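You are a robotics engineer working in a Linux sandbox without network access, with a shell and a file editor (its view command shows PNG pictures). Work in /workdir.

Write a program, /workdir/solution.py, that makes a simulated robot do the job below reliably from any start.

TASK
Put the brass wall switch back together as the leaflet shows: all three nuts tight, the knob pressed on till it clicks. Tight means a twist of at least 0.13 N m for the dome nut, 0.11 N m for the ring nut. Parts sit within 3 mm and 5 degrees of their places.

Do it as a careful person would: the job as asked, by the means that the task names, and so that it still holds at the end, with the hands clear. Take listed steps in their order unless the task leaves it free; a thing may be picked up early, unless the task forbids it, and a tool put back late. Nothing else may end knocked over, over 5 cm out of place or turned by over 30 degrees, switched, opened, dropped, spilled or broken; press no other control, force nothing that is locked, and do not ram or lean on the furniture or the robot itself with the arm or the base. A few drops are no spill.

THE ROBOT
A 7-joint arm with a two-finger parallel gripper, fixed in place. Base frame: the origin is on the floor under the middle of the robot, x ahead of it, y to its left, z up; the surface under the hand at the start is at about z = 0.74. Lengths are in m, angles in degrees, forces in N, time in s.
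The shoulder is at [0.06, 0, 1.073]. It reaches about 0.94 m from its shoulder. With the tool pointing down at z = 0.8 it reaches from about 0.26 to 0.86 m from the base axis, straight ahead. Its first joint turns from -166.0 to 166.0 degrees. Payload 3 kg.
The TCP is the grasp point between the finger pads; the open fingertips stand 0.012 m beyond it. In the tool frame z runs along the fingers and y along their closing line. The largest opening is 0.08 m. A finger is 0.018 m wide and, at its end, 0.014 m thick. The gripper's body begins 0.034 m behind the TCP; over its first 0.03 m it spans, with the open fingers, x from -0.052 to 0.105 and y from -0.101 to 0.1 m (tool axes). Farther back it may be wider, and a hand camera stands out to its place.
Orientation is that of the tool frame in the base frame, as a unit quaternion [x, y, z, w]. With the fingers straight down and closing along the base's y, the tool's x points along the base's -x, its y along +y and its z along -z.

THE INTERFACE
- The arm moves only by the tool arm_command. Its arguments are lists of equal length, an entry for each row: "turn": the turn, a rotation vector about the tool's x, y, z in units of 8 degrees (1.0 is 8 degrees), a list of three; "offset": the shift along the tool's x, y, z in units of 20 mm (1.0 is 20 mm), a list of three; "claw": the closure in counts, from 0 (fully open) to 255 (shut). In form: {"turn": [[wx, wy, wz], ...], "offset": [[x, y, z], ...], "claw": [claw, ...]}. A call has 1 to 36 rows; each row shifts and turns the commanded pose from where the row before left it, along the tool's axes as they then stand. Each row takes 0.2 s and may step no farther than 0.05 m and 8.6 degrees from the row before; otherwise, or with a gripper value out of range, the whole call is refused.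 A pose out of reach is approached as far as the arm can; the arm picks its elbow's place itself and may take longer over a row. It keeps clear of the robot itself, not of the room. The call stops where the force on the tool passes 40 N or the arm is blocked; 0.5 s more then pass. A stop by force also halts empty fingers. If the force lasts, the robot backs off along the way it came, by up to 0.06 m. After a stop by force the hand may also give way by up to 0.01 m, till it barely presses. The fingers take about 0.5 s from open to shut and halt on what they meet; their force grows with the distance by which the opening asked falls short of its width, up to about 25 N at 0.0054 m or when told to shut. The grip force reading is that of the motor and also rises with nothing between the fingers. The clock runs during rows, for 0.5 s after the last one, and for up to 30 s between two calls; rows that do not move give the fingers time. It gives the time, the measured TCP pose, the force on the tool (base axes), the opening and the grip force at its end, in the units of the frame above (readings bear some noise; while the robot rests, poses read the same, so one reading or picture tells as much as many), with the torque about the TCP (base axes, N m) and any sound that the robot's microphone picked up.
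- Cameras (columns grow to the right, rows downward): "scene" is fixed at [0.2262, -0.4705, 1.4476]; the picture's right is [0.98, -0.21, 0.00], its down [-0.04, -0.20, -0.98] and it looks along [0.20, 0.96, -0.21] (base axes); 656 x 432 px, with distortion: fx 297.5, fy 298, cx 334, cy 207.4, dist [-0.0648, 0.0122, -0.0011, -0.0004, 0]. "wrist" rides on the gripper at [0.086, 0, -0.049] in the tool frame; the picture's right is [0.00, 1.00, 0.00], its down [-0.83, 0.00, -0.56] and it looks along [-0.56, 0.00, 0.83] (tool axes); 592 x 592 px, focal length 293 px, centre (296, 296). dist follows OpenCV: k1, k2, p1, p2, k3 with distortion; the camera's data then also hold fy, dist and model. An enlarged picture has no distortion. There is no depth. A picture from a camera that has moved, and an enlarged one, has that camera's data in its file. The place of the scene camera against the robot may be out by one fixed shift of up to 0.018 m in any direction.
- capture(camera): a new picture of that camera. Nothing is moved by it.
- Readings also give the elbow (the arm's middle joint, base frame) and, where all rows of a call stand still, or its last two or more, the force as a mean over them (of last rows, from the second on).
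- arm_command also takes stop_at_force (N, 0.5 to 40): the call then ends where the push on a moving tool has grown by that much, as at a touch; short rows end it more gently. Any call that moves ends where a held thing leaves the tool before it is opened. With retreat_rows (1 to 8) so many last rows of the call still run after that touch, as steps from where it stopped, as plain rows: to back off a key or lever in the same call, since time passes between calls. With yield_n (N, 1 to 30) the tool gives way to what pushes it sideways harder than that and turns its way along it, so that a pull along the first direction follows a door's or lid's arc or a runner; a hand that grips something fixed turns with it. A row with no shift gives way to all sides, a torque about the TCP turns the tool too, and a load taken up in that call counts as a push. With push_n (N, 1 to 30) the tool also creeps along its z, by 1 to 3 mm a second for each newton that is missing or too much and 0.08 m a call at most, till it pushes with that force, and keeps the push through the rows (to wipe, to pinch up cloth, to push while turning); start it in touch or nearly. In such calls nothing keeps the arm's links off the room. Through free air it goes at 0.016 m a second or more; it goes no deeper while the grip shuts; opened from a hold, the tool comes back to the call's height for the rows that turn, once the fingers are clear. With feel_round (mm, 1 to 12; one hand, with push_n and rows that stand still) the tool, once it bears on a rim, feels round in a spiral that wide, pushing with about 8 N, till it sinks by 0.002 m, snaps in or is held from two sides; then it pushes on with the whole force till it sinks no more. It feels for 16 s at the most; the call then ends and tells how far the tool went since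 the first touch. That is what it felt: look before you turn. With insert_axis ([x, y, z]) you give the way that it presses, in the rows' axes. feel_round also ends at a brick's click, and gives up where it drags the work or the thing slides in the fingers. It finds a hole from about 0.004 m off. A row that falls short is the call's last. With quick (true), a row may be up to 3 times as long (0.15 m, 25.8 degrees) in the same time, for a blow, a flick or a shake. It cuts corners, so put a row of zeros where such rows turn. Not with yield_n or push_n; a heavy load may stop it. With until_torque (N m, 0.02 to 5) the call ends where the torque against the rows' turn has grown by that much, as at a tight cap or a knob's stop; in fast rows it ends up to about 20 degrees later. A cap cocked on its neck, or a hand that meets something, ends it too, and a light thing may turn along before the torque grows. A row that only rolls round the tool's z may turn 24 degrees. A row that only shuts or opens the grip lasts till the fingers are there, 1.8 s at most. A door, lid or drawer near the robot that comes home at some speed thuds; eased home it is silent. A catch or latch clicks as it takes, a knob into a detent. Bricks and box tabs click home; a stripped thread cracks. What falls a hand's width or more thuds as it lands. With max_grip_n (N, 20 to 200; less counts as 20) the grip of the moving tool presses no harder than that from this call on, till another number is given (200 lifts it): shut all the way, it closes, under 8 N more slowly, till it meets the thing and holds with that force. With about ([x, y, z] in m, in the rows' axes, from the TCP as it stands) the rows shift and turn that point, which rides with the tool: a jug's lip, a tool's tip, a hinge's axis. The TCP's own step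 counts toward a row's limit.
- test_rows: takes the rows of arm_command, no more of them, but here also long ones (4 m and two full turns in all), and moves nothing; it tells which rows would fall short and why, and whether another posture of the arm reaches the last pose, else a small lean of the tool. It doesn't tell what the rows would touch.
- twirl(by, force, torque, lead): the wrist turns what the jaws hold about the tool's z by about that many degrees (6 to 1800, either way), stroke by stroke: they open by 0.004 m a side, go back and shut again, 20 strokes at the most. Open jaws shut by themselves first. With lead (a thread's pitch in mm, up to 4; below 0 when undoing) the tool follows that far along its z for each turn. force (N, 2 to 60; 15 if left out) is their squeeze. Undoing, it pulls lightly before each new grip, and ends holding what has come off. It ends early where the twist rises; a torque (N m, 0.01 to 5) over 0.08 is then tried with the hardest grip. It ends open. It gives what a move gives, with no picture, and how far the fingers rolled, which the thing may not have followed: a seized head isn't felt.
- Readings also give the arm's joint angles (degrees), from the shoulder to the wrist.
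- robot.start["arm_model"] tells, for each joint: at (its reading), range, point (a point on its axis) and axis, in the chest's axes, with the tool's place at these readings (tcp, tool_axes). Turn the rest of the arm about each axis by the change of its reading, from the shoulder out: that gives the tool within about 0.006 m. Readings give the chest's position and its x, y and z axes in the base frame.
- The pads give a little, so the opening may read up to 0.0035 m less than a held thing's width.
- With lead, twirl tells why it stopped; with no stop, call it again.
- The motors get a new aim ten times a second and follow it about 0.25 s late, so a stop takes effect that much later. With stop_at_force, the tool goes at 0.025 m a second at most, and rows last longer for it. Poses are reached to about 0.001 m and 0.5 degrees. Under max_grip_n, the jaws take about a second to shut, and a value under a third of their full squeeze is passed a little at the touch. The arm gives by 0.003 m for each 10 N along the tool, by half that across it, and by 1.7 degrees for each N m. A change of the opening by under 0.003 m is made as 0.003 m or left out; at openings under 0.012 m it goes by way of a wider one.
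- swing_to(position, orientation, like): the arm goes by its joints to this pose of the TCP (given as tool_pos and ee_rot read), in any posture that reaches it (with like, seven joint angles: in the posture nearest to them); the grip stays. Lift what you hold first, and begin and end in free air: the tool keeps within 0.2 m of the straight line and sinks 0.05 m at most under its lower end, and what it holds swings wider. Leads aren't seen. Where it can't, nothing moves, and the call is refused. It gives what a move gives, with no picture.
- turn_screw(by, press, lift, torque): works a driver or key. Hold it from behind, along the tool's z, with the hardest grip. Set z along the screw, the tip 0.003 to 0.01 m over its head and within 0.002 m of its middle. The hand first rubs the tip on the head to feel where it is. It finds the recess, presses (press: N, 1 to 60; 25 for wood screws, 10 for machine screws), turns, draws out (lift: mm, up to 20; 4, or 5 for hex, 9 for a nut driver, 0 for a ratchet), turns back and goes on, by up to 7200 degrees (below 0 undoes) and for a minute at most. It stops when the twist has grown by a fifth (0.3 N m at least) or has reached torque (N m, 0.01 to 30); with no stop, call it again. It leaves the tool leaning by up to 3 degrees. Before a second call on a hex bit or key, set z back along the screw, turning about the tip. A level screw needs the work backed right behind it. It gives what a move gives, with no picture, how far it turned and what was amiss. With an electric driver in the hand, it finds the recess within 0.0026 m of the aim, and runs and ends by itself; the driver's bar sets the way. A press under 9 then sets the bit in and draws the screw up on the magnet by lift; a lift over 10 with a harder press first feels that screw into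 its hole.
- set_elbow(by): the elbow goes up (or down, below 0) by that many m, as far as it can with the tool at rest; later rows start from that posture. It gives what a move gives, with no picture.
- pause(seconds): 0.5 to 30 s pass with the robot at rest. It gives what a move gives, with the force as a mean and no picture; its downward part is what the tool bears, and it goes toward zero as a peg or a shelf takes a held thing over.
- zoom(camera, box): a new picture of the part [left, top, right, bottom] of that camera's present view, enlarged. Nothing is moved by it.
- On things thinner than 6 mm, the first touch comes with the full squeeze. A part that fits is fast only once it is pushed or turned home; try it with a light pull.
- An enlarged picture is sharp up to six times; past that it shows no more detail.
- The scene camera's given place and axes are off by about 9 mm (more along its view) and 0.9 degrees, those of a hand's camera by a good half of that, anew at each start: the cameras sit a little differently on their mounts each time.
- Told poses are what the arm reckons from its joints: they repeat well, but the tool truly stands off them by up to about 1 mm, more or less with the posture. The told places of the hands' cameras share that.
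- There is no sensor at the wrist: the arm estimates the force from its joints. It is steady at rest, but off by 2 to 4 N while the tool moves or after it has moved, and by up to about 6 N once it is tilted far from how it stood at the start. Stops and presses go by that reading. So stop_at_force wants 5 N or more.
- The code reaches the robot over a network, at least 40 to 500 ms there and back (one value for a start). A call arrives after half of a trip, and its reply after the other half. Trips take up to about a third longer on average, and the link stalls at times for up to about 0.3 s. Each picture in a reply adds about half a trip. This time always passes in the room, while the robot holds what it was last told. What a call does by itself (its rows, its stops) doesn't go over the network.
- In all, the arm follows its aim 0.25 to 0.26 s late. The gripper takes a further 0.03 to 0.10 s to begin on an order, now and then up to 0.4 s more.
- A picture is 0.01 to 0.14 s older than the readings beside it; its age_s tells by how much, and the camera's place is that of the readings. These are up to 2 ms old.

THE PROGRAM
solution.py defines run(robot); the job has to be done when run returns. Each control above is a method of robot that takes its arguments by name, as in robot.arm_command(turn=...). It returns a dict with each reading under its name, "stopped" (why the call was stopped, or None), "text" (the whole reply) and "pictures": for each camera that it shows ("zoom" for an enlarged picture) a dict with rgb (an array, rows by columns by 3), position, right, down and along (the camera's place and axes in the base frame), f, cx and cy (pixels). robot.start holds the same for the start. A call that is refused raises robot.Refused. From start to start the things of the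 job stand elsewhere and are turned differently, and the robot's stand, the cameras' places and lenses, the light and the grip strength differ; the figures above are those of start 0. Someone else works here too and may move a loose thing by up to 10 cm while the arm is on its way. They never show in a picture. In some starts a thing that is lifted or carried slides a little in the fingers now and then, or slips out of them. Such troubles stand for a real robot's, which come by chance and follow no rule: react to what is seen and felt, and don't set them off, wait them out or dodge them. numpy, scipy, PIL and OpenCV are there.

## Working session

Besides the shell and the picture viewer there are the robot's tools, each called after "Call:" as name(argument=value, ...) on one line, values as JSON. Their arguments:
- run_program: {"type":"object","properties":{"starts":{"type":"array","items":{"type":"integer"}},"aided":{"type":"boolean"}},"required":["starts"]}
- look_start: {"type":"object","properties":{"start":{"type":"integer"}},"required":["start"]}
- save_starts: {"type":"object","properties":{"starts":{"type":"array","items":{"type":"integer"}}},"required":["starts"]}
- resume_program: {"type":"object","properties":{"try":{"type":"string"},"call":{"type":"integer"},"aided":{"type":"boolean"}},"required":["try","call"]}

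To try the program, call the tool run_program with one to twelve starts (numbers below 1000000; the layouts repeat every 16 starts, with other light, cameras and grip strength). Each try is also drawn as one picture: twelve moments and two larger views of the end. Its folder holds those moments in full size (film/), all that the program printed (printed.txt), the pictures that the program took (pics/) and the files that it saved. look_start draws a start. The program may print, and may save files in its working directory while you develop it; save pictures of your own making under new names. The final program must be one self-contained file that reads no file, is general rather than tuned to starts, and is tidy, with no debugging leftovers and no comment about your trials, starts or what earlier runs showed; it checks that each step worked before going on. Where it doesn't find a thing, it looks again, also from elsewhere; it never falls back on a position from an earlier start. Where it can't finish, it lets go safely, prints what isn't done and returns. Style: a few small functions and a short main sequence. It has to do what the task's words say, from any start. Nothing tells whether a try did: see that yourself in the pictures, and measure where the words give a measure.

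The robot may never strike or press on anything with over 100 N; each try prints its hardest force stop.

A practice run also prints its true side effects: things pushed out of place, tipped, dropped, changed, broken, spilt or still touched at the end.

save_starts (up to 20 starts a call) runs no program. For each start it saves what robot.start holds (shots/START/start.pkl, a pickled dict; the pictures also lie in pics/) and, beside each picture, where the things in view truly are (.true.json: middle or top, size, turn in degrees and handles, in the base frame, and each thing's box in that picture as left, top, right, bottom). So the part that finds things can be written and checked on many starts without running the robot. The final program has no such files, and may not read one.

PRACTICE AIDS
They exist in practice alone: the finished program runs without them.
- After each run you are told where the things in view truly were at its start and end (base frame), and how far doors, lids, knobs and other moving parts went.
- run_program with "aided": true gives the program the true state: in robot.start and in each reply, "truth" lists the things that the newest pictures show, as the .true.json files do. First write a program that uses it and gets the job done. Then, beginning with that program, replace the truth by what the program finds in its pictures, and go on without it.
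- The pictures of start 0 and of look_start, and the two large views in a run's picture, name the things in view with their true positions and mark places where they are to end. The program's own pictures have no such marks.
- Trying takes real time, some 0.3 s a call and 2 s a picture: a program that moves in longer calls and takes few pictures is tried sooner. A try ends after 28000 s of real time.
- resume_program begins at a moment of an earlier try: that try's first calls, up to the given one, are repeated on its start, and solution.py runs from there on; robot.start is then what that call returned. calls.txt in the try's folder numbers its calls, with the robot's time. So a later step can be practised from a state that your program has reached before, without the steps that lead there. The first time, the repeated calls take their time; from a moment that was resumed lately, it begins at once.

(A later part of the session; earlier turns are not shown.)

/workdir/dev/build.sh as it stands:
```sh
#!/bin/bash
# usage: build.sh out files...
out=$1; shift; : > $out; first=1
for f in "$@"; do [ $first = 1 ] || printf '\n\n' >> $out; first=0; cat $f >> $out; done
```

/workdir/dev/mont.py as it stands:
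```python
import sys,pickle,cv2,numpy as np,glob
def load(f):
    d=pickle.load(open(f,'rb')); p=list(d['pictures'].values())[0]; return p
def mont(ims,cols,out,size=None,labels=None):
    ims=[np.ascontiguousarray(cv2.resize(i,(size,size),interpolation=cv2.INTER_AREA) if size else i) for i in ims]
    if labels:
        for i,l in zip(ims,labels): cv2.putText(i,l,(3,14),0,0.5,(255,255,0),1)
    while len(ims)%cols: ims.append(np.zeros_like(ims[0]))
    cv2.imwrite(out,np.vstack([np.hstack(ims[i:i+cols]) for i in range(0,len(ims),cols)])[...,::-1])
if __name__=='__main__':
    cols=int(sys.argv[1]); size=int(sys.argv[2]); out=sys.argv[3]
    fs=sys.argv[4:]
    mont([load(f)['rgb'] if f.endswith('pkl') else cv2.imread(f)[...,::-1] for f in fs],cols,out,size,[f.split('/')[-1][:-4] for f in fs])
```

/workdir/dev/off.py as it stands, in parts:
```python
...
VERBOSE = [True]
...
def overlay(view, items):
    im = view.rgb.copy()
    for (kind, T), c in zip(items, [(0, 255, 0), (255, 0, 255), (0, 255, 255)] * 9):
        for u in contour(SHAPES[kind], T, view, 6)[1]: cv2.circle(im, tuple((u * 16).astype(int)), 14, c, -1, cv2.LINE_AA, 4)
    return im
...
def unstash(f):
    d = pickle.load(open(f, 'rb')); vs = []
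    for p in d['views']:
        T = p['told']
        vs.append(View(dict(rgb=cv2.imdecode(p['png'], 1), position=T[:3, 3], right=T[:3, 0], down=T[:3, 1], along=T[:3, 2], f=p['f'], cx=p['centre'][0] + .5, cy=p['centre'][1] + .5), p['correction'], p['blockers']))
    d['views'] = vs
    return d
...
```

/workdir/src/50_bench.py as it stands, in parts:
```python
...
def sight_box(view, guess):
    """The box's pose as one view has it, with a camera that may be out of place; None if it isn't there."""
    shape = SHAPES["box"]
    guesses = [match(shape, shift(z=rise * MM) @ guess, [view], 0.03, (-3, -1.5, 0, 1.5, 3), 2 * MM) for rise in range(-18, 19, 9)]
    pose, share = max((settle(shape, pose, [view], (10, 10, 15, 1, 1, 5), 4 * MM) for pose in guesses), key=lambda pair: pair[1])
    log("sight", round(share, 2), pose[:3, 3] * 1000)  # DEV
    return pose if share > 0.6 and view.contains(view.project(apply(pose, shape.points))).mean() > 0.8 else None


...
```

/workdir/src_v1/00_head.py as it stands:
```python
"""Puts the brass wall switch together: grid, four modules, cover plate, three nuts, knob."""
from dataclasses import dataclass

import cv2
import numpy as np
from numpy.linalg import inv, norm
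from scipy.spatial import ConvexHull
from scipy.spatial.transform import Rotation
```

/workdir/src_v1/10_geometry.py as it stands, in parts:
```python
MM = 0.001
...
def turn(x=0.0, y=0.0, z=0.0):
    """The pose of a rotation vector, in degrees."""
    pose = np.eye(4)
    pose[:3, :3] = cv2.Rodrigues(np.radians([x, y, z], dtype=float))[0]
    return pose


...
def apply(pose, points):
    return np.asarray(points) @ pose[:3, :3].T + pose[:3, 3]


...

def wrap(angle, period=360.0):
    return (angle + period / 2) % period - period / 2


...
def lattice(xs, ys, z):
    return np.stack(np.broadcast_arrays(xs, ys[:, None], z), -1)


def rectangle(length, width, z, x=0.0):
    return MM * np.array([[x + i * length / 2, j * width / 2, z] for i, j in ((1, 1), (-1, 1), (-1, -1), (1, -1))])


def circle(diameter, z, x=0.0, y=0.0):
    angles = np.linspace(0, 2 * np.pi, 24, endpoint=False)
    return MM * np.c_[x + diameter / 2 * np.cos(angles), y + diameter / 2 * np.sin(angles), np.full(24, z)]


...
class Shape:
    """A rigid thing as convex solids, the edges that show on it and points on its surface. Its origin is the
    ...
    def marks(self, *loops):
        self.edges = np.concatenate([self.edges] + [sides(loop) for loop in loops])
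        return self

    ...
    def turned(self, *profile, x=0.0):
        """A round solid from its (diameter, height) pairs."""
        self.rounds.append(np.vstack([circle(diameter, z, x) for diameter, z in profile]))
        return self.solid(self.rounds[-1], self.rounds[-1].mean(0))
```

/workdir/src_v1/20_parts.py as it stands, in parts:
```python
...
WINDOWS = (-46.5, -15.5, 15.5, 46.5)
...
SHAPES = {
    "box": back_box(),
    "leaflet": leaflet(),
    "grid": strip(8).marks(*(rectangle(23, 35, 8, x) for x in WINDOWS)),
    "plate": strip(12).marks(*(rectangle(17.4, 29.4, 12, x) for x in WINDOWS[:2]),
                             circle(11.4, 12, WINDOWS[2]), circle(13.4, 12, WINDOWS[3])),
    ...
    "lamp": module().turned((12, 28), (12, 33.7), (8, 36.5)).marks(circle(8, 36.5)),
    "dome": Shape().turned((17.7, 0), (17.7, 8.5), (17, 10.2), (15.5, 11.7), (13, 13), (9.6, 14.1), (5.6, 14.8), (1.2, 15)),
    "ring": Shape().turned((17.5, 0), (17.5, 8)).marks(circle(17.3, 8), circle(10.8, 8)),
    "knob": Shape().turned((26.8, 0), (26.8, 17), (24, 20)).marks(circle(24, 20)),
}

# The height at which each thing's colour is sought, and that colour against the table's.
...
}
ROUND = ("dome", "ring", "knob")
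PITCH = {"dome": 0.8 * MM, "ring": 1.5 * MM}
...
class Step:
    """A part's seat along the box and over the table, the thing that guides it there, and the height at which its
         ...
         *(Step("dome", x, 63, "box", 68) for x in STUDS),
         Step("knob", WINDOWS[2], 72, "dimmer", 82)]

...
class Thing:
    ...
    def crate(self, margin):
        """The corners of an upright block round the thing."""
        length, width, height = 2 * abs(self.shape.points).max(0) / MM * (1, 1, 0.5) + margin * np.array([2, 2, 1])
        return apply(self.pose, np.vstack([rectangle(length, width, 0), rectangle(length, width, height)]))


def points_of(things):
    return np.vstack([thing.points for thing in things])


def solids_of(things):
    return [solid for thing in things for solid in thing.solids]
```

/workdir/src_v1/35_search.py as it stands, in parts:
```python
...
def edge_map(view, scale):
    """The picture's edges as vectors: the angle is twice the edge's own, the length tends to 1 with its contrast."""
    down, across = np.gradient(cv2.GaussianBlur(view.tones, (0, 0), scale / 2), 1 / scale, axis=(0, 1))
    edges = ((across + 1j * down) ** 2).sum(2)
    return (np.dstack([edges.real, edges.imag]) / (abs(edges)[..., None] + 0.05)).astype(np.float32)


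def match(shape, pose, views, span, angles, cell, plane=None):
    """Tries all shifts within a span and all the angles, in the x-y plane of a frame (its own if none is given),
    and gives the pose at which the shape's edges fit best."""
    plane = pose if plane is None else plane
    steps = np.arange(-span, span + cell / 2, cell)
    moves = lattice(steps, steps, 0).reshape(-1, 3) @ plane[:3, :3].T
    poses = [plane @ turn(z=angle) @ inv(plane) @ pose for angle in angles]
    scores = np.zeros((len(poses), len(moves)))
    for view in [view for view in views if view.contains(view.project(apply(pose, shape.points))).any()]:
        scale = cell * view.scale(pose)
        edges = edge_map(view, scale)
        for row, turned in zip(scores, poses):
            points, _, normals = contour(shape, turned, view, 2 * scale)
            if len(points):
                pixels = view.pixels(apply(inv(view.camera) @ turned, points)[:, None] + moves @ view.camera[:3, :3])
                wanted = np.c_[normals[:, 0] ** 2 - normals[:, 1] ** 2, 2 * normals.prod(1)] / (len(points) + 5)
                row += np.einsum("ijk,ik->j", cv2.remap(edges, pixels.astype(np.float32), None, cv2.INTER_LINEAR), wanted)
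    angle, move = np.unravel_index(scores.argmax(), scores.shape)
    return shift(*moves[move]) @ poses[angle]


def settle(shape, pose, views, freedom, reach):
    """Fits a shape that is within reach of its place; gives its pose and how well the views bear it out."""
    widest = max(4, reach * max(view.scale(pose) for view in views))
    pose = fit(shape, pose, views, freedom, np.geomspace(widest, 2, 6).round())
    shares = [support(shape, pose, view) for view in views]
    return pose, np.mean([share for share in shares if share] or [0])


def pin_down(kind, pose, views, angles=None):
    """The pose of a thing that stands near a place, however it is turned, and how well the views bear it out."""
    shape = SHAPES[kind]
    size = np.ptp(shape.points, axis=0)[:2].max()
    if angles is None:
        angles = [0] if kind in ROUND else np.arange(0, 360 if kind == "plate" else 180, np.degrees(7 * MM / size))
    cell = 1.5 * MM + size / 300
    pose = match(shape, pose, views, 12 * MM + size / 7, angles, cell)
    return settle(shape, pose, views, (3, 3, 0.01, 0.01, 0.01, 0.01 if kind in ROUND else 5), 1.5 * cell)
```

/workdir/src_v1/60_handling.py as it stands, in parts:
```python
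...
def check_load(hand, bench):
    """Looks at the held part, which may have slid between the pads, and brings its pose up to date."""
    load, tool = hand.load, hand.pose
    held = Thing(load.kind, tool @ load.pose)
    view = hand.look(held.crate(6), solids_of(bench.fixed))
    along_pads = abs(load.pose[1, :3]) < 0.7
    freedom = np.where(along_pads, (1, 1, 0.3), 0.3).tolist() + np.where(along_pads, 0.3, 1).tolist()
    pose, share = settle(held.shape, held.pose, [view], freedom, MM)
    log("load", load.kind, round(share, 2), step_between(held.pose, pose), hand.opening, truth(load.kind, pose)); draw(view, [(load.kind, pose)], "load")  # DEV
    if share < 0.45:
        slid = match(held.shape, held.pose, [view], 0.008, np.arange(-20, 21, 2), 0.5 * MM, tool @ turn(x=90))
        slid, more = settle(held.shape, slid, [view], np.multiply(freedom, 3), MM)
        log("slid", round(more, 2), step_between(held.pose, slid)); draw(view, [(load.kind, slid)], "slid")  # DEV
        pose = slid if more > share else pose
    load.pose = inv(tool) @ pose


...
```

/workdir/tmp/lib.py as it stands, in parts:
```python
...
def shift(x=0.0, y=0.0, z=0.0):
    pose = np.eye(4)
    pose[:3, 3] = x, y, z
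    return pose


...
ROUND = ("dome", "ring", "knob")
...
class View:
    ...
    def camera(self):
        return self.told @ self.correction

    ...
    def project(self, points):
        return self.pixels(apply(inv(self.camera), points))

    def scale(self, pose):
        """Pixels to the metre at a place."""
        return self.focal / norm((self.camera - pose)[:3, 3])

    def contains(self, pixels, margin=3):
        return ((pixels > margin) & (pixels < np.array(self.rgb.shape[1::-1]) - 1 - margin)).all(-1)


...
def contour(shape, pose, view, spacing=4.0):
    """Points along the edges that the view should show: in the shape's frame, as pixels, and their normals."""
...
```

Call:
run_program(starts=[16,17,20,23,25,28], aided=true)

```text
start 16: the program ran to its end; ended at 526 s after 254 calls; force stops 0; side effects: none; picture: runs/026_start16/film.png
truly, at the start (base frame, m): switch grid middle [0.227, 0.677, 0.744], turned 51.0 degrees; rocker switch middle [0.3, 0.531, 0.759], turned 118.0 degrees; rocker switch middle [0.308, 0.387, 0.759], turned -137.0 degrees; dimmer module middle [0.551, 0.47, 0.766], turned -57.0 degrees; pilot lamp middle [0.381, 0.591, 0.759], turned 115.0 degrees; brass cover plate middle [0.719, 0.221, 0.746], turned 36.0 degrees; dome nut middle [0.365, 0.439, 0.747], turned 166.0 degrees; dome nut middle [0.279, 0.448, 0.747], turned 37.0 degrees; ring nut middle [0.596, 0.348, 0.744], turned -143.0 degrees; dimmer knob middle [0.566, 0.188, 0.75], turned 117.0 degrees
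truly, at the end (base frame, m): switch grid middle [0.233, 0.618, 0.744], turned 121.0 degrees; rocker switch middle [0.663, 0.284, 0.753], turned -4.0 degrees; rocker switch middle [0.227, 0.455, 0.753], turned -9.0 degrees; dimmer module middle [0.637, 0.338, 0.754], turned 78.0 degrees; pilot lamp middle [0.473, 0.442, 0.772], turned 16.0 degrees; brass cover plate middle [0.691, 0.158, 0.746], turned 98.0 degrees; dome nut middle [0.369, 0.314, 0.747], turned 133.0 degrees; dome nut middle [0.255, 0.38, 0.747], turned -12.0 degrees; ring nut middle [0.563, 0.256, 0.744], turned -145.0 degrees; dimmer knob middle [0.608, 0.251, 0.754], turned 153.0 degrees; leaflet middle [0.643, 0.591, 0.873], turned -45.0 degrees
lamp True 0 [-18.  -3.  32.] 82
dome False 60 [  -0. -167.    7.] 180
knob False 60 [213. -42.  14.] 90
grid False 0 [-312.  -48.    4.] 0
dome False 30 [-128. -201.    7.] 180
rocker True 0 [222.  22.  13.] 82
rocker False 30 [-201. -168.   13.] 82
setback ring the fingers closed on 0 mm instead of the ring
dimmer False 0 [172.  40.  14.] 82
plate False 0 [337. -49.   6.] 0

start 17: the program ran to its end; ended at 523 s after 260 calls; force stops 0; side effects: sw nut0 on the floor; picture: runs/026_start17/film.png
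truly, at the start (base frame, m): switch grid middle [0.33, 0.497, 0.744], turned -133.0 degrees; rocker switch middle [0.422, 0.698, 0.759], turned -70.0 degrees; rocker switch middle [0.476, 0.41, 0.759], turned -60.0 degrees; dimmer module middle [0.406, 0.316, 0.766], turned -149.0 degrees; pilot lamp middle [0.657, 0.251, 0.759], turned 23.0 degrees; brass cover plate middle [0.854, 0.21, 0.746], turned 26.0 degrees; dome nut middle [0.353, 0.356, 0.747], turned -17.0 degrees; dome nut middle [0.807, 0.324, 0.747], turned -41.0 degrees; ring nut middle [0.685, 0.348, 0.744], turned 49.0 degrees; dimmer knob middle [0.547, 0.325, 0.75], turned -65.0 degrees
truly, at the end (base frame, m): switch grid middle [0.329, 0.49, 0.744], turned -69.0 degrees; rocker switch middle [0.332, 0.671, 0.753], turned -131.0 degrees; rocker switch middle [0.455, 0.383, 0.753], turned 119.0 degrees; dimmer module middle [0.382, 0.392, 0.766], turned 119.0 degrees; pilot lamp middle [0.505, 0.269, 0.753], turned 55.0 degrees; brass cover plate middle [0.727, 0.183, 0.746], turned 9.0 degrees; dome nut middle [0.634, 0.145, 0.749], turned -128.0 degrees; ring nut middle [0.632, 0.238, 0.749], turned -6.0 degrees; dimmer knob middle [0.557, 0.219, 0.75], turned 51.0 degrees; leaflet middle [0.727, 0.6, 0.873], turned -45.0 degrees
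plate False 0 [295. -58.   6.] 0
setback dome a part slipped out of the fingers
knob False 0 [ 149. -152.   10.] 180
dome True 0 [-125. -125. -731.] 90
grid False 0 [-202. -120.    4.] 0
lamp True 0 [  77. -153.   13.] 82
dimmer False 60 [ -97. -151.   26.] 0
rocker False 60 [ -39. -107.   13.] 82
rocker False 30 [-329.   11.   13.] 82
ring False 60 [189. -86.   9.] 90

start 20: the program ran to its end; ended at 462 s after 225 calls; force stops 0; side effects: none; picture: runs/026_start20/film.png
truly, at the start (base frame, m): switch grid middle [0.397, 0.627, 0.744], turned 137.0 degrees; rocker switch middle [0.196, 0.535, 0.759], turned -61.0 degrees; rocker switch middle [0.51, 0.159, 0.759], turned 9.0 degrees; dimmer module middle [0.351, 0.35, 0.766], turned -141.0 degrees; pilot lamp middle [0.579, 0.466, 0.759], turned 70.0 degrees; brass cover plate middle [0.601, 0.178, 0.746], turned 138.0 degrees; dome nut middle [0.456, 0.19, 0.747], turned -87.0 degrees; dome nut middle [0.66, 0.277, 0.747], turned -114.0 degrees; ring nut middle [0.521, 0.3, 0.744], turned -106.0 degrees; dimmer knob middle [0.836, 0.161, 0.75], turned -20.0 degrees
truly, at the end (base frame, m): 
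setback ring the fingers closed on 0 mm instead of the ring
dimmer False 60 [-175.  -81.   22.] 78
rocker False 0 [-310. -127.   19.] 0
dome False 60 [ -19. -109.    9.] 90
plate True 0 [-6. 13. 49.] 0
rocker True 0 [-104. -181.   22.] 135
setback knob the arm didn't get where it was sent
grid True 0 [ 27. -22.  59.] 0
setback lamp the lamp isn't where it was seen

start 23: the program ran to its end; ended at 540 s after 257 calls; force stops 0; side effects: sw dimmer on the floor; sw knob on the floor; picture: runs/026_start23/film.png
truly, at the start (base frame, m): switch grid middle [0.216, 0.585, 0.744], turned -64.0 degrees; rocker switch middle [0.393, 0.462, 0.759], turned 49.0 degrees; rocker switch middle [0.476, 0.309, 0.759], turned 93.0 degrees; dimmer module middle [0.464, 0.391, 0.766], turned 144.0 degrees; pilot lamp middle [0.672, 0.416, 0.759], turned 36.0 degrees; brass cover plate middle [0.718, 0.237, 0.746], turned -38.0 degrees; dome nut middle [0.577, 0.266, 0.747], turned 105.0 degrees; dome nut middle [0.403, 0.317, 0.747], turned 165.0 degrees; ring nut middle [0.467, 0.244, 0.744], turned 94.0 degrees; dimmer knob middle [0.55, 0.552, 0.75], turned 135.0 degrees
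truly, at the end (base frame, m): switch grid middle [0.527, 0.438, 0.788], turned -99.0 degrees; rocker switch middle [0.335, 0.53, 0.759], turned 48.0 degrees; rocker switch middle [0.445, 0.312, 0.753], turned 78.0 degrees; dimmer module middle [0.364, 0.212, 0.014], turned 128.0 degrees; pilot lamp middle [0.394, 0.488, 0.753], turned -131.0 degrees; brass cover plate middle [0.537, 0.393, 0.782], turned 81.0 degrees; dome nut middle [0.586, 0.283, 0.749], turned 139.0 degrees; dome nut middle [0.483, 0.335, 0.749], turned 121.0 degrees; ring nut middle [0.491, 0.167, 0.744], turned -111.0 degrees; dimmer knob middle [0.728, 0.049, 0.014], turned -147.0 degrees
grid True 0 [ 80. -18.  47.] 0
setback rocker the fingers closed on 0 mm instead of the rocker
dome False 60 [222. -86.   9.] 90
rocker False 30 [-128.  -88.   19.] 0
knob False 60 [ 490. -151. -726.] 90
plate True 0 [106. -42.  43.] 25
lamp True 0 [-56. -76.  13.] 82
dome True 0 [224. -85.   9.] 88
dimmer True 0 [ 118. -293. -726.] 82
ring False 30 [ 239. -235.    4.] 0

start 25: the program ran to its end; ended at 419 s after 194 calls; force stops 0; side effects: none; picture: runs/026_start25/film.png
truly, at the start (base frame, m): switch grid middle [0.395, 0.668, 0.744], turned 27.0 degrees; rocker switch middle [0.221, 0.666, 0.759], turned 124.0 degrees; rocker switch middle [0.41, 0.394, 0.759], turned 163.0 degrees; dimmer module middle [0.267, 0.539, 0.766], turned 48.0 degrees; pilot lamp middle [0.455, 0.589, 0.759], turned 9.0 degrees; brass cover plate middle [0.7, 0.143, 0.746], turned -41.0 degrees; dome nut middle [0.562, 0.525, 0.747], turned 160.0 degrees; dome nut middle [0.543, 0.316, 0.747], turned -109.0 degrees; ring nut middle [0.411, 0.292, 0.744], turned -1.0 degrees; dimmer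 knob middle [0.785, 0.327, 0.75], turned -53.0 degrees
truly, at the end (base frame, m): 
setback plate a part slipped out of the fingers
setback knob the arm didn't get where it was sent

start 28: the program ran to its end; ended at 500 s after 246 calls; force stops 0; side effects: sw nut0 on the floor; picture: runs/026_start28/film.png
truly, at the start (base frame, m): switch grid middle [0.231, 0.68, 0.744], turned 37.0 degrees; rocker switch middle [0.341, 0.576, 0.759], turned -63.0 degrees; rocker switch middle [0.293, 0.361, 0.759], turned -161.0 degrees; dimmer module middle [0.405, 0.387, 0.766], turned 112.0 degrees; pilot lamp middle [0.562, 0.283, 0.759], turned -60.0 degrees; brass cover plate middle [0.756, 0.284, 0.746], turned 174.0 degrees; dome nut middle [0.575, 0.104, 0.747], turned -65.0 degrees; dome nut middle [0.334, 0.483, 0.747], turned -90.0 degrees; ring nut middle [0.376, 0.46, 0.744], turned -169.0 degrees; dimmer knob middle [0.545, 0.151, 0.75], turned -125.0 degrees
truly, at the end (base frame, m): switch grid middle [0.228, 0.629, 0.744], turned 89.0 degrees; rocker switch middle [0.303, 0.65, 0.753], turned 148.0 degrees; rocker switch middle [0.239, 0.447, 0.753], turned -121.0 degrees; dimmer module middle [0.35, 0.411, 0.766], turned 109.0 degrees; pilot lamp middle [0.523, 0.29, 0.753], turned 30.0 degrees; brass cover plate middle [0.658, 0.194, 0.757], turned 36.0 degrees; dome nut middle [0.703, 0.362, 0.749], turned 78.0 degrees; ring nut middle [0.268, 0.486, 0.744], turned 76.0 degrees; dimmer knob middle [0.577, 0.161, 0.75], turned 53.0 degrees; leaflet middle [0.588, 0.621, 0.873], turned -43.0 degrees
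setback dimmer the fingers closed on 0 mm instead of the dimmer
dome True 0 [202. 104.   9.] 90
ring False 0 [-194. -116.    4.] 0
lamp False 60 [125. -74.  13.] 82
grid False 0 [-323.  -41.    4.] 0
knob False 60 [ 257. -126.   10.] 0
rocker False 60 [-187. -164.   13.] 82
setback dome a part slipped out of the fingers
rocker False 60 [-285.   25.   13.] 82
plate False 0 [289. -47.  17.] 7
```

```bash
cd /workdir; cat > dev/t13.py <<'EOF'
exec(open('/workdir/dev/off.py').read())
D=[(f,unstash(f)) for f in sorted(glob.glob('runs/026_*/drop_*.pkl'))]
want=[('dome',180),('knob',180),('dome',90),('knob',90),('ring',90),('lamp',82),('dimmer',78),('rocker',135)]
ims=[];labels=[]
for k,t in want:
    f,d=next((f,d) for f,d in D if d['kind']==k and d['t']['tilt']==t and d['t']['centre'][2]>0.7)
    for v in d['views'][:2]:
        u=v.project(np.array(d['t']['centre'])); h=int(v.scale(shift(*d['t']['centre']))*(0.022 if k in ROUND else 0.04))
        ims.append(cv2.getRectSubPix(v.rgb,(2*h,2*h),tuple(map(float,u)))); labels.append('%s %d'%(k,t))
mont(ims,4,'tmp/a.png',360,labels)
EOF
python dev/t13.py
```

```text
(no output)
```

View /workdir/tmp/a.png

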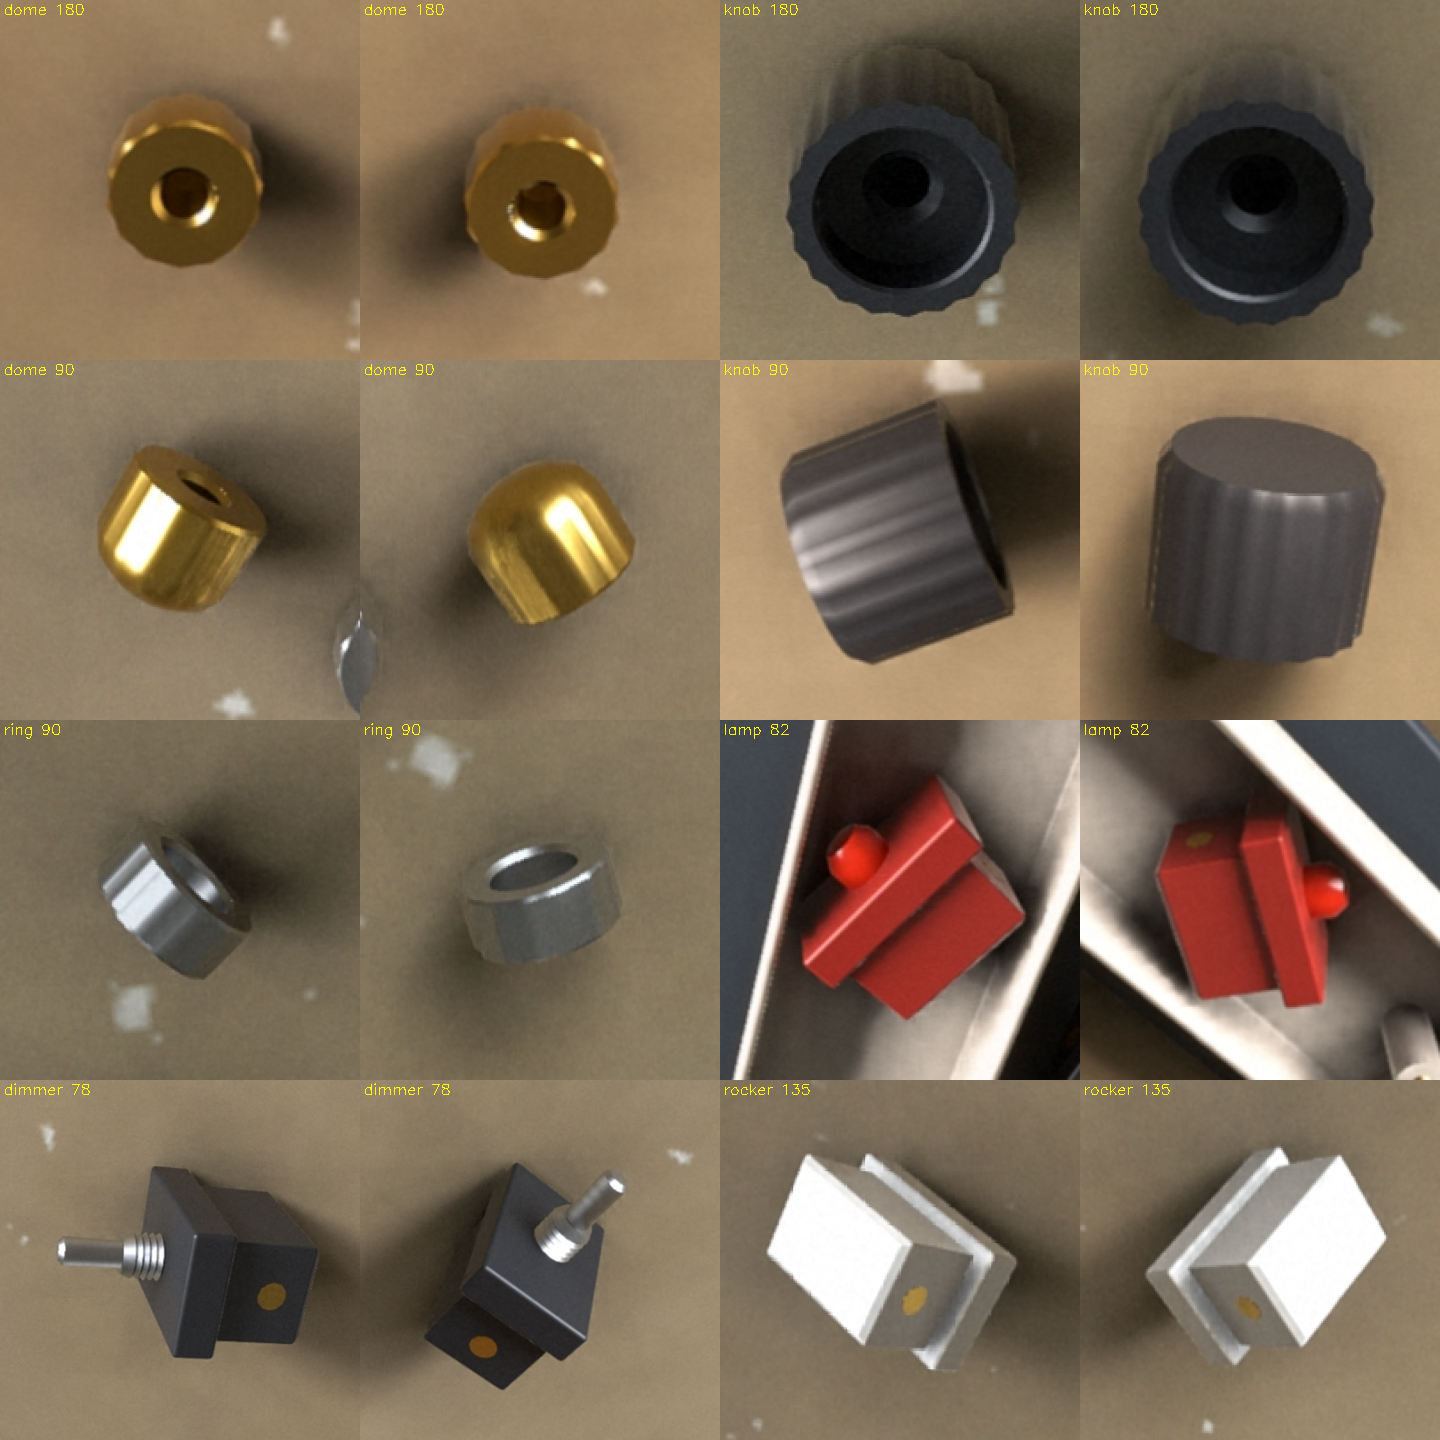

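```bash
cd /workdir; python - <<'EOF'
import re
def sub(f, a, b, n=1):
    s=open(f).read(); assert a in s, (f, a); open(f,'w').write(s.replace(a,b,n))
sub('src/00_head.py','import ConvexHull','import ConvexHull, cKDTree')
sub('src/10_geometry.py','''def wrap(''','''def tilt(pose):
    return np.degrees(np.arccos(np.clip(pose[2, 2], -1, 1)))


def wrap(''')
sub('src/10_geometry.py','''def rectangle(''','''def shifts(span, cell):
    """All level shifts within a span."""
    steps = np.arange(-span, span + cell / 2, cell)
    return lattice(steps, steps, 0).reshape(-1, 3)


def rectangle(''')
sub('src/20_parts.py','''    "dome": Shape().turned((17.7, 0), (17.7, 8.5), (17, 10.2), (15.5, 11.7), (13, 13), (9.6, 14.1), (5.6, 14.8), (1.2, 15)),
    "ring": Shape().turned((17.5, 0), (17.5, 8)).marks(circle(17.3, 8), circle(10.8, 8)),
    "knob": Shape().turned((26.8, 0), (26.8, 17), (24, 20)).marks(circle(24, 20)),
''','''    "dome": Shape().turned((17.7, 0), (17.7, 8.5), (17, 10.2), (15.5, 11.7), (13, 13), (9.6, 14.1), (5.6, 14.8), (1.2, 15))
                   .marks(circle(17.2, 0), circle(7.8, 0)),
    "ring": Shape().turned((17.5, 0), (17.5, 8)).marks(circle(17.3, 8), circle(10.8, 8), circle(17, 0), circle(10.8, 0)),
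    "knob": Shape().turned((26.8, 0), (26.8, 17), (24, 20)).marks(circle(24, 20), circle(26.2, 0), circle(21, 0)),
''')
sub('src/20_parts.py','''ROUND = (''','''# The other ways that a part can lie on a flat top, as turns about its x and y.
LIES = {
    "rocker": [(0, 82), (78, 0), (0, 135), (133, 0), (180, 0)],
    "dimmer": [(0, 82), (78, 0), (0, 117), (130, 0)],
    "lamp": [(0, 82), (78, 0), (0, 138), (153, 0)],
    "dome": [(0, 90), (0, 180)],
    "knob": [(0, 90), (0, 180)],
    "ring": [(0, 90)],
}
STRIPS = ("grid", "plate")
ROUND = (''')
sub('src/20_parts.py','Step("knob", WINDOWS[2], 72, "dimmer", 82)','Step("knob", WINDOWS[2], 65.5, "ring", 82)')
sub('src/20_parts.py','''        length, width, height = 2 *''','''        length, width, height = 2 *''')
sub('src/20_parts.py','"""The corners of an upright block round the thing."""','"""The corners of a block round the thing."""')
s=open('src/35_search.py').read()
i=s.index('def match('); j=s.index('def settle(')
s=s[:i]+'''def match(shape, poses, moves, views, cell):
    """The one of the poses, shifted by one of the moves, at which the shape's edges fit the views best."""
    scores = np.zeros((len(poses), len(moves)))
    for view in [view for view in views if view.contains(view.project(apply(poses[0], shape.points))).any()]:
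        scale = cell * view.scale(poses[0])
        edges = edge_map(view, scale)
        for row, pose in zip(scores, poses):
            points, _, normals = contour(shape, pose, view, 2 * scale)
            if len(points):
                pixels = view.pixels(apply(inv(view.camera) @ pose, points)[:, None] + moves @ view.camera[:3, :3])
                wanted = np.c_[normals[:, 0] ** 2 - normals[:, 1] ** 2, 2 * normals.prod(1)] / (len(points) + 5)
                row += np.einsum("ijk,ik->j", cv2.remap(edges, pixels.astype(np.float32), None, cv2.INTER_LINEAR), wanted)
    pose, move = np.unravel_index(scores.argmax(), scores.shape)
    return shift(*moves[move]) @ poses[pose]


def sweep(shape, pose, views, span, angles, cell, plane=None):
    """The best match among all shifts within a span and all the angles, in the x-y plane of a frame or its own."""
    plane = pose if plane is None else plane
    poses = [plane @ turn(z=angle) @ inv(plane) @ pose for angle in angles]
    return match(shape, poses, shifts(span, cell) @ plane[:3, :3].T, views, cell)


'''+s[j:]
s=s.replace('pose = match(shape, pose, views, 12 * MM','pose = sweep(shape, pose, views, 12 * MM')
open('src/35_search.py','w').write(s)
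sub('src/50_bench.py','guesses = [match(','guesses = [sweep(')
sub('src/60_handling.py','slid = match(','slid = sweep(')
EOF
cat > src/37_fallen.py <<'EOF'
class Ground:
    """The table with the known things on it, as something to lie on."""

    def __init__(self, things, table):
        points = points_of(things)
        self.tree, self.heights = cKDTree(points[:, :2]), np.append(points[:, 2], table)

    def under(self, points, radius=2.5 * MM):
        return self.heights[self.tree.query(points[:, :2], 40, distance_upper_bound=radius)[1]].max(1)


def lay(shape, lie):
    """The pose of a shape that lies in this way, with its middle over the origin."""
    points = apply(turn(*lie), shape.points)
    return shift(*-(points.min(0) + points.max(0))[:2] / 2, -points[:, 2].min()) @ turn(*lie)


def rough_poses(kind, place, span, views, ground):
    """For each way that a part can lie, the best match within a span of a place."""
    shape, cell = SHAPES[kind], (2.5 if kind in STRIPS else 1.2) * MM
    moves = shifts(span, cell)
    moves[:, 2] = ground.under(moves + place[:3, 3], 4 * MM) - place[2, 3]
    for lie in [(0, 0)] + LIES.get(kind, []):
        angles = [0] if kind in ROUND and lie[1] != 90 else range(0, 360, 3 if kind in STRIPS else 10)
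        yield match(shape, [shift(*place[:3, 3]) @ turn(z=angle) @ lay(shape, lie) for angle in angles], moves, views, cell)
EOF
cat > dev/t14.py <<'EOF'
exec(open('/workdir/dev/off.py').read())
VERBOSE[0]=False
files=[f for a in sys.argv[1:] for f in sorted(glob.glob(a))]
ims=[];labels=[]
for f in files:
    d=unstash(f); kind=d['kind']; t=d['t']; views=d['views']
    if t['centre'][2]<0.7: continue
    t0=time.time()
    things=[Thing(*x) for x in d['fixed']+d['loose']]; g=Ground(things,d['box'][2,3]); shape=SHAPES[kind]
    span=(0.05 if d['over'] else 0.02)+(0.02 if kind in STRIPS else 0)
    poses=list(rough_poses(kind,d['place'],span,views,g))
    for v in views: v.blockers=v.blockers+solids_of(things)
    out=[]
    for p in poses:
        p,share=settle(shape,p,views,(3,3,3,8,8,0.01 if kind in ROUND else 8),2*MM)
        pts=apply(p,shape.points); gap=(pts[:,2]-g.under(pts)).min()*1000
        n=sum(len(contour(shape,p,v)[0]) for v in views)
        err=norm(apply(p,[0,0,shape.points[:,2].max()/2])-t['centre'])*1000
        out.append((share,tilt(p),gap,n,err,p))
    b=max(out,key=lambda o:o[0])
    ok=abs(b[1]-t['tilt'])<6 and b[4]<3
    print('OK ' if ok else 'BAD',f[9:17],f[-8:-4],kind,int(d['over']),t['tilt'],'%.0fs'%(time.time()-t0),' | '.join('%.2f t%.0f g%.1f n%d e%.1f'%o[:5] for o in sorted(out,key=lambda o:-o[0])[:3]))
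    if not ok: ims+= [overlay(v,[(kind,b[5])]) for v in views[:2]]; labels+=[kind+f[-8:-4]]*2
if ims: mont(ims[:16],4,'tmp/a.png',380,labels)
EOF
python dev/t14.py 'runs/026_*/drop_*.pkl'
```

```text
BAD start16/ 0066 lamp 1 82 20s 0.43 t79 g-30.2 n342 e34.3 | 0.39 t78 g0.5 n732 e36.2 | 0.38 t137 g-1.4 n792 e26.3
BAD start16/ 0088 dome 0 180 1s 0.86 t2 g3.7 n219 e4.5 | 0.82 t180 g-1.2 n496 e1.3 | 0.50 t84 g1.2 n311 e3.8
OK  start16/ 0110 knob 0 90 1s 0.83 t90 g-0.3 n713 e1.0 | 0.39 t0 g0.9 n611 e3.2 | 0.35 t180 g-0.2 n874 e4.2
OK  start16/ 0132 grid 0 0 4s 0.93 t0 g-0.8 n1699 e1.4
OK  start16/ 0154 dome 0 180 1s 0.78 t178 g-1.2 n493 e1.1 | 0.45 t5 g-2.6 n213 e3.4 | 0.43 t85 g1.5 n313 e4.1
OK  start16/ 0176 rocker 1 82 29s 0.78 t82 g-1.4 n864 e1.1 | 0.45 t139 g1.7 n785 e7.6 | 0.43 t176 g1.0 n715 e10.1
OK  start16/ 0198 rocker 0 82 7s 0.62 t82 g-0.2 n1516 e0.3 | 0.33 t133 g-0.2 n1438 e4.3 | 0.32 t78 g-2.5 n1322 e7.8
OK  start16/ 0232 dimmer 0 82 5s 0.80 t82 g-0.9 n1219 e1.0 | 0.38 t1 g-0.7 n1196 e15.9 | 0.34 t117 g0.6 n1311 e1.8
OK  start16/ 0254 plate 0 0 3s 0.87 t0 g-0.7 n1386 e1.1
OK  start17/ 0067 plate 0 0 3s 0.95 t0 g-1.2 n1433 e0.4
OK  start17/ 0102 knob 0 180 1s 0.71 t179 g-0.6 n873 e0.8 | 0.54 t1 g-1.3 n606 e2.3 | 0.41 t91 g-0.9 n679 e4.5
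OK  start17/ 0147 grid 0 0 3s 0.95 t0 g-0.6 n1716 e0.8
OK  start17/ 0169 lamp 1 82 20s 0.92 t82 g-0.8 n654 e0.5 | 0.52 t1 g-0.5 n656 e7.1 | 0.42 t156 g-1.1 n696 e6.8
OK  start17/ 0191 dimmer 0 0 5s 0.72 t0 g0.9 n1179 e0.5 | 0.40 t83 g-0.5 n1253 e16.8 | 0.39 t121 g-1.3 n1355 e16.9
OK  start17/ 0214 rocker 0 82 7s 0.56 t83 g-0.7 n1562 e0.5 | 0.34 t176 g-1.0 n1322 e8.8 | 0.31 t136 g-0.6 n1415 e5.9
OK  start17/ 0237 rocker 0 82 6s 0.66 t84 g-0.7 n1551 e0.4 | 0.43 t78 g0.0 n1473 e7.9 | 0.35 t132 g-1.1 n1339 e4.3
OK  start17/ 0260 ring 0 90 0s 0.67 t91 g0.5 n461 e0.7 | 0.42 t3 g-0.9 n512 e5.3
OK  start20/ 0072 dimmer 0 78 4s 0.73 t78 g-1.4 n1173 e1.6 | 0.33 t4 g-0.4 n1167 e7.9 | 0.28 t131 g-2.4 n1259 e17.4
OK  start20/ 0094 rocker 0 0 6s 0.73 t0 g0.7 n2108 e0.7 | 0.37 t178 g-0.3 n1326 e1.5 | 0.36 t139 g-0.5 n1486 e2.4
OK  start20/ 0116 dome 0 90 1s 0.74 t89 g-0.7 n313 e1.1 | 0.50 t4 g0.8 n214 e0.7 | 0.40 t172 g-1.5 n491 e3.3
OK  start20/ 0139 plate 1 0 8s 0.91 t1 g0.7 n1173 e0.4
OK  start20/ 0161 rocker 1 135 31s 0.91 t135 g-0.8 n695 e1.1 | 0.42 t2 g0.6 n1130 e8.6 | 0.36 t179 g-0.6 n684 e8.8
BAD start20/ 0204 grid 1 0 11s 0.37 t4 g6.6 n1275 e12.7
OK  start23/ 0070 grid 1 0 11s 0.93 t0 g-20.1 n1334 e0.9
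OK  start23/ 0102 dome 0 90 1s 0.78 t89 g-1.0 n306 e1.0 | 0.48 t6 g0.5 n217 e1.9 | 0.46 t174 g-2.6 n495 e4.6
OK  start23/ 0124 rocker 0 0 8s 0.61 t0 g0.3 n2053 e0.8 | 0.34 t175 g-2.6 n1243 e2.3 | 0.30 t134 g-1.8 n1294 e2.2
BAD start23/ 0168 plate 1 25 9s 0.42 t4 g-44.2 n829 e25.2
OK  start23/ 0190 lamp 1 82 20s 0.84 t82 g-34.0 n478 e0.5 | 0.69 t2 g-0.0 n629 e72.9 | 0.46 t136 g-22.3 n679 e11.1
OK  start23/ 0212 dome 1 88 1s 0.90 t88 g-1.1 n164 e0.7 | 0.60 t2 g0.8 n117 e2.8 | 0.56 t176 g-2.5 n267 e4.2
OK  start23/ 0257 ring 0 0 0s 0.68 t1 g-1.3 n513 e1.0 | 0.38 t87 g2.1 n463 e22.1
OK  start28/ 0078 dome 1 90 1s 0.86 t90 g-0.6 n171 e0.6 | 0.56 t1 g1.3 n120 e1.5 | 0.51 t176 g-1.5 n271 e3.5
OK  start28/ 0100 ring 0 0 0s 0.67 t2 g-1.2 n510 e0.9 | 0.28 t90 g0.1 n468 e5.5
OK  start28/ 0122 lamp 0 82 4s 0.79 t82 g-0.8 n1186 e0.5 | 0.34 t129 g-12.8 n1303 e17.2 | 0.33 t81 g-1.8 n1105 e7.0
OK  start28/ 0144 grid 0 0 4s 0.98 t1 g-1.0 n1764 e0.9
OK  start28/ 0167 knob 0 0 1s 0.80 t1 g-1.0 n603 e1.3 | 0.47 t175 g-4.3 n868 e3.3 | 0.25 t94 g-1.1 n727 e4.6
OK  start28/ 0189 rocker 0 82 6s 0.74 t81 g-0.9 n1515 e0.9 | 0.30 t133 g-0.3 n1432 e10.6 | 0.27 t178 g-2.6 n1234 e4.6
OK  start28/ 0223 rocker 0 82 6s 0.59 t83 g-0.7 n1560 e0.6 | 0.29 t178 g-1.6 n1283 e8.3 | 0.28 t1 g-1.3 n2096 e7.4
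BAD start28/ 0246 plate 0 7 3s 0.56 t4 g-1.0 n1554 e4.9
```

```bash
cd /workdir; cat >> src/37_fallen.py <<'EOF'


def prop_up(shape, pose, views):
    """The best match of a part that may lean on something."""
    size = np.ptp(shape.points, axis=0).max()
    middle, cell = shift(z=shape.points[:, 2].max() / 2), MM + size / 120
    for plane in 2 * (turn(x=90), turn(y=90), turn()):
        pose = sweep(shape, pose, views, 4 * MM + size / 7, np.arange(-30, 31, 3 if size < 0.1 else 1.5), cell, pose @ middle @ plane)
    return pose
EOF
sed -i 's/^    out=\[\]$/    out=[]; poses+=[prop_up(shape,p,views) for p in poses]/; s/b=max(out,key=lambda o:o\[0\])/b=max(out,key=lambda o:o[0]-0.1*min(max(o[2]-1.5,0),3))/' dev/t14.py
python dev/t14.py 'runs/026_start16/drop_0088.pkl' 'runs/026_start20/drop_0204.pkl' 'runs/026_start23/drop_0168.pkl' runs/026_start28/drop_0246.pkl runs/026_start23/drop_0070.pkl runs/026_start20/drop_0139.pkl runs/026_start28/drop_0223.pkl
```

```text
OK  start16/ 0088 dome 0 180 3s 0.86 t2 g3.7 n219 e4.5 | 0.86 t2 g3.7 n219 e4.5 | 0.82 t180 g-1.2 n496 e1.3
OK  start20/ 0204 grid 1 0 14s 0.97 t0 g20.4 n1373 e0.2 | 0.37 t4 g6.6 n1275 e12.7
OK  start23/ 0168 plate 1 25 12s 0.95 t25 g-0.5 n1034 e0.8 | 0.42 t4 g-44.2 n829 e25.2
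OK  start28/ 0246 plate 0 7 7s 0.84 t7 g-1.0 n1570 e1.0 | 0.56 t4 g-1.0 n1554 e4.9
OK  start23/ 0070 grid 1 0 15s 0.93 t0 g-20.1 n1334 e0.9 | 0.93 t0 g-20.1 n1334 e0.9
OK  start20/ 0139 plate 1 0 12s 0.91 t1 g0.7 n1173 e0.4 | 0.91 t1 g0.7 n1173 e0.4
OK  start28/ 0223 rocker 0 82 14s 0.59 t83 g-0.7 n1560 e0.6 | 0.59 t83 g-0.7 n1559 e0.6 | 0.39 t92 g-16.8 n1346 e10.2
```

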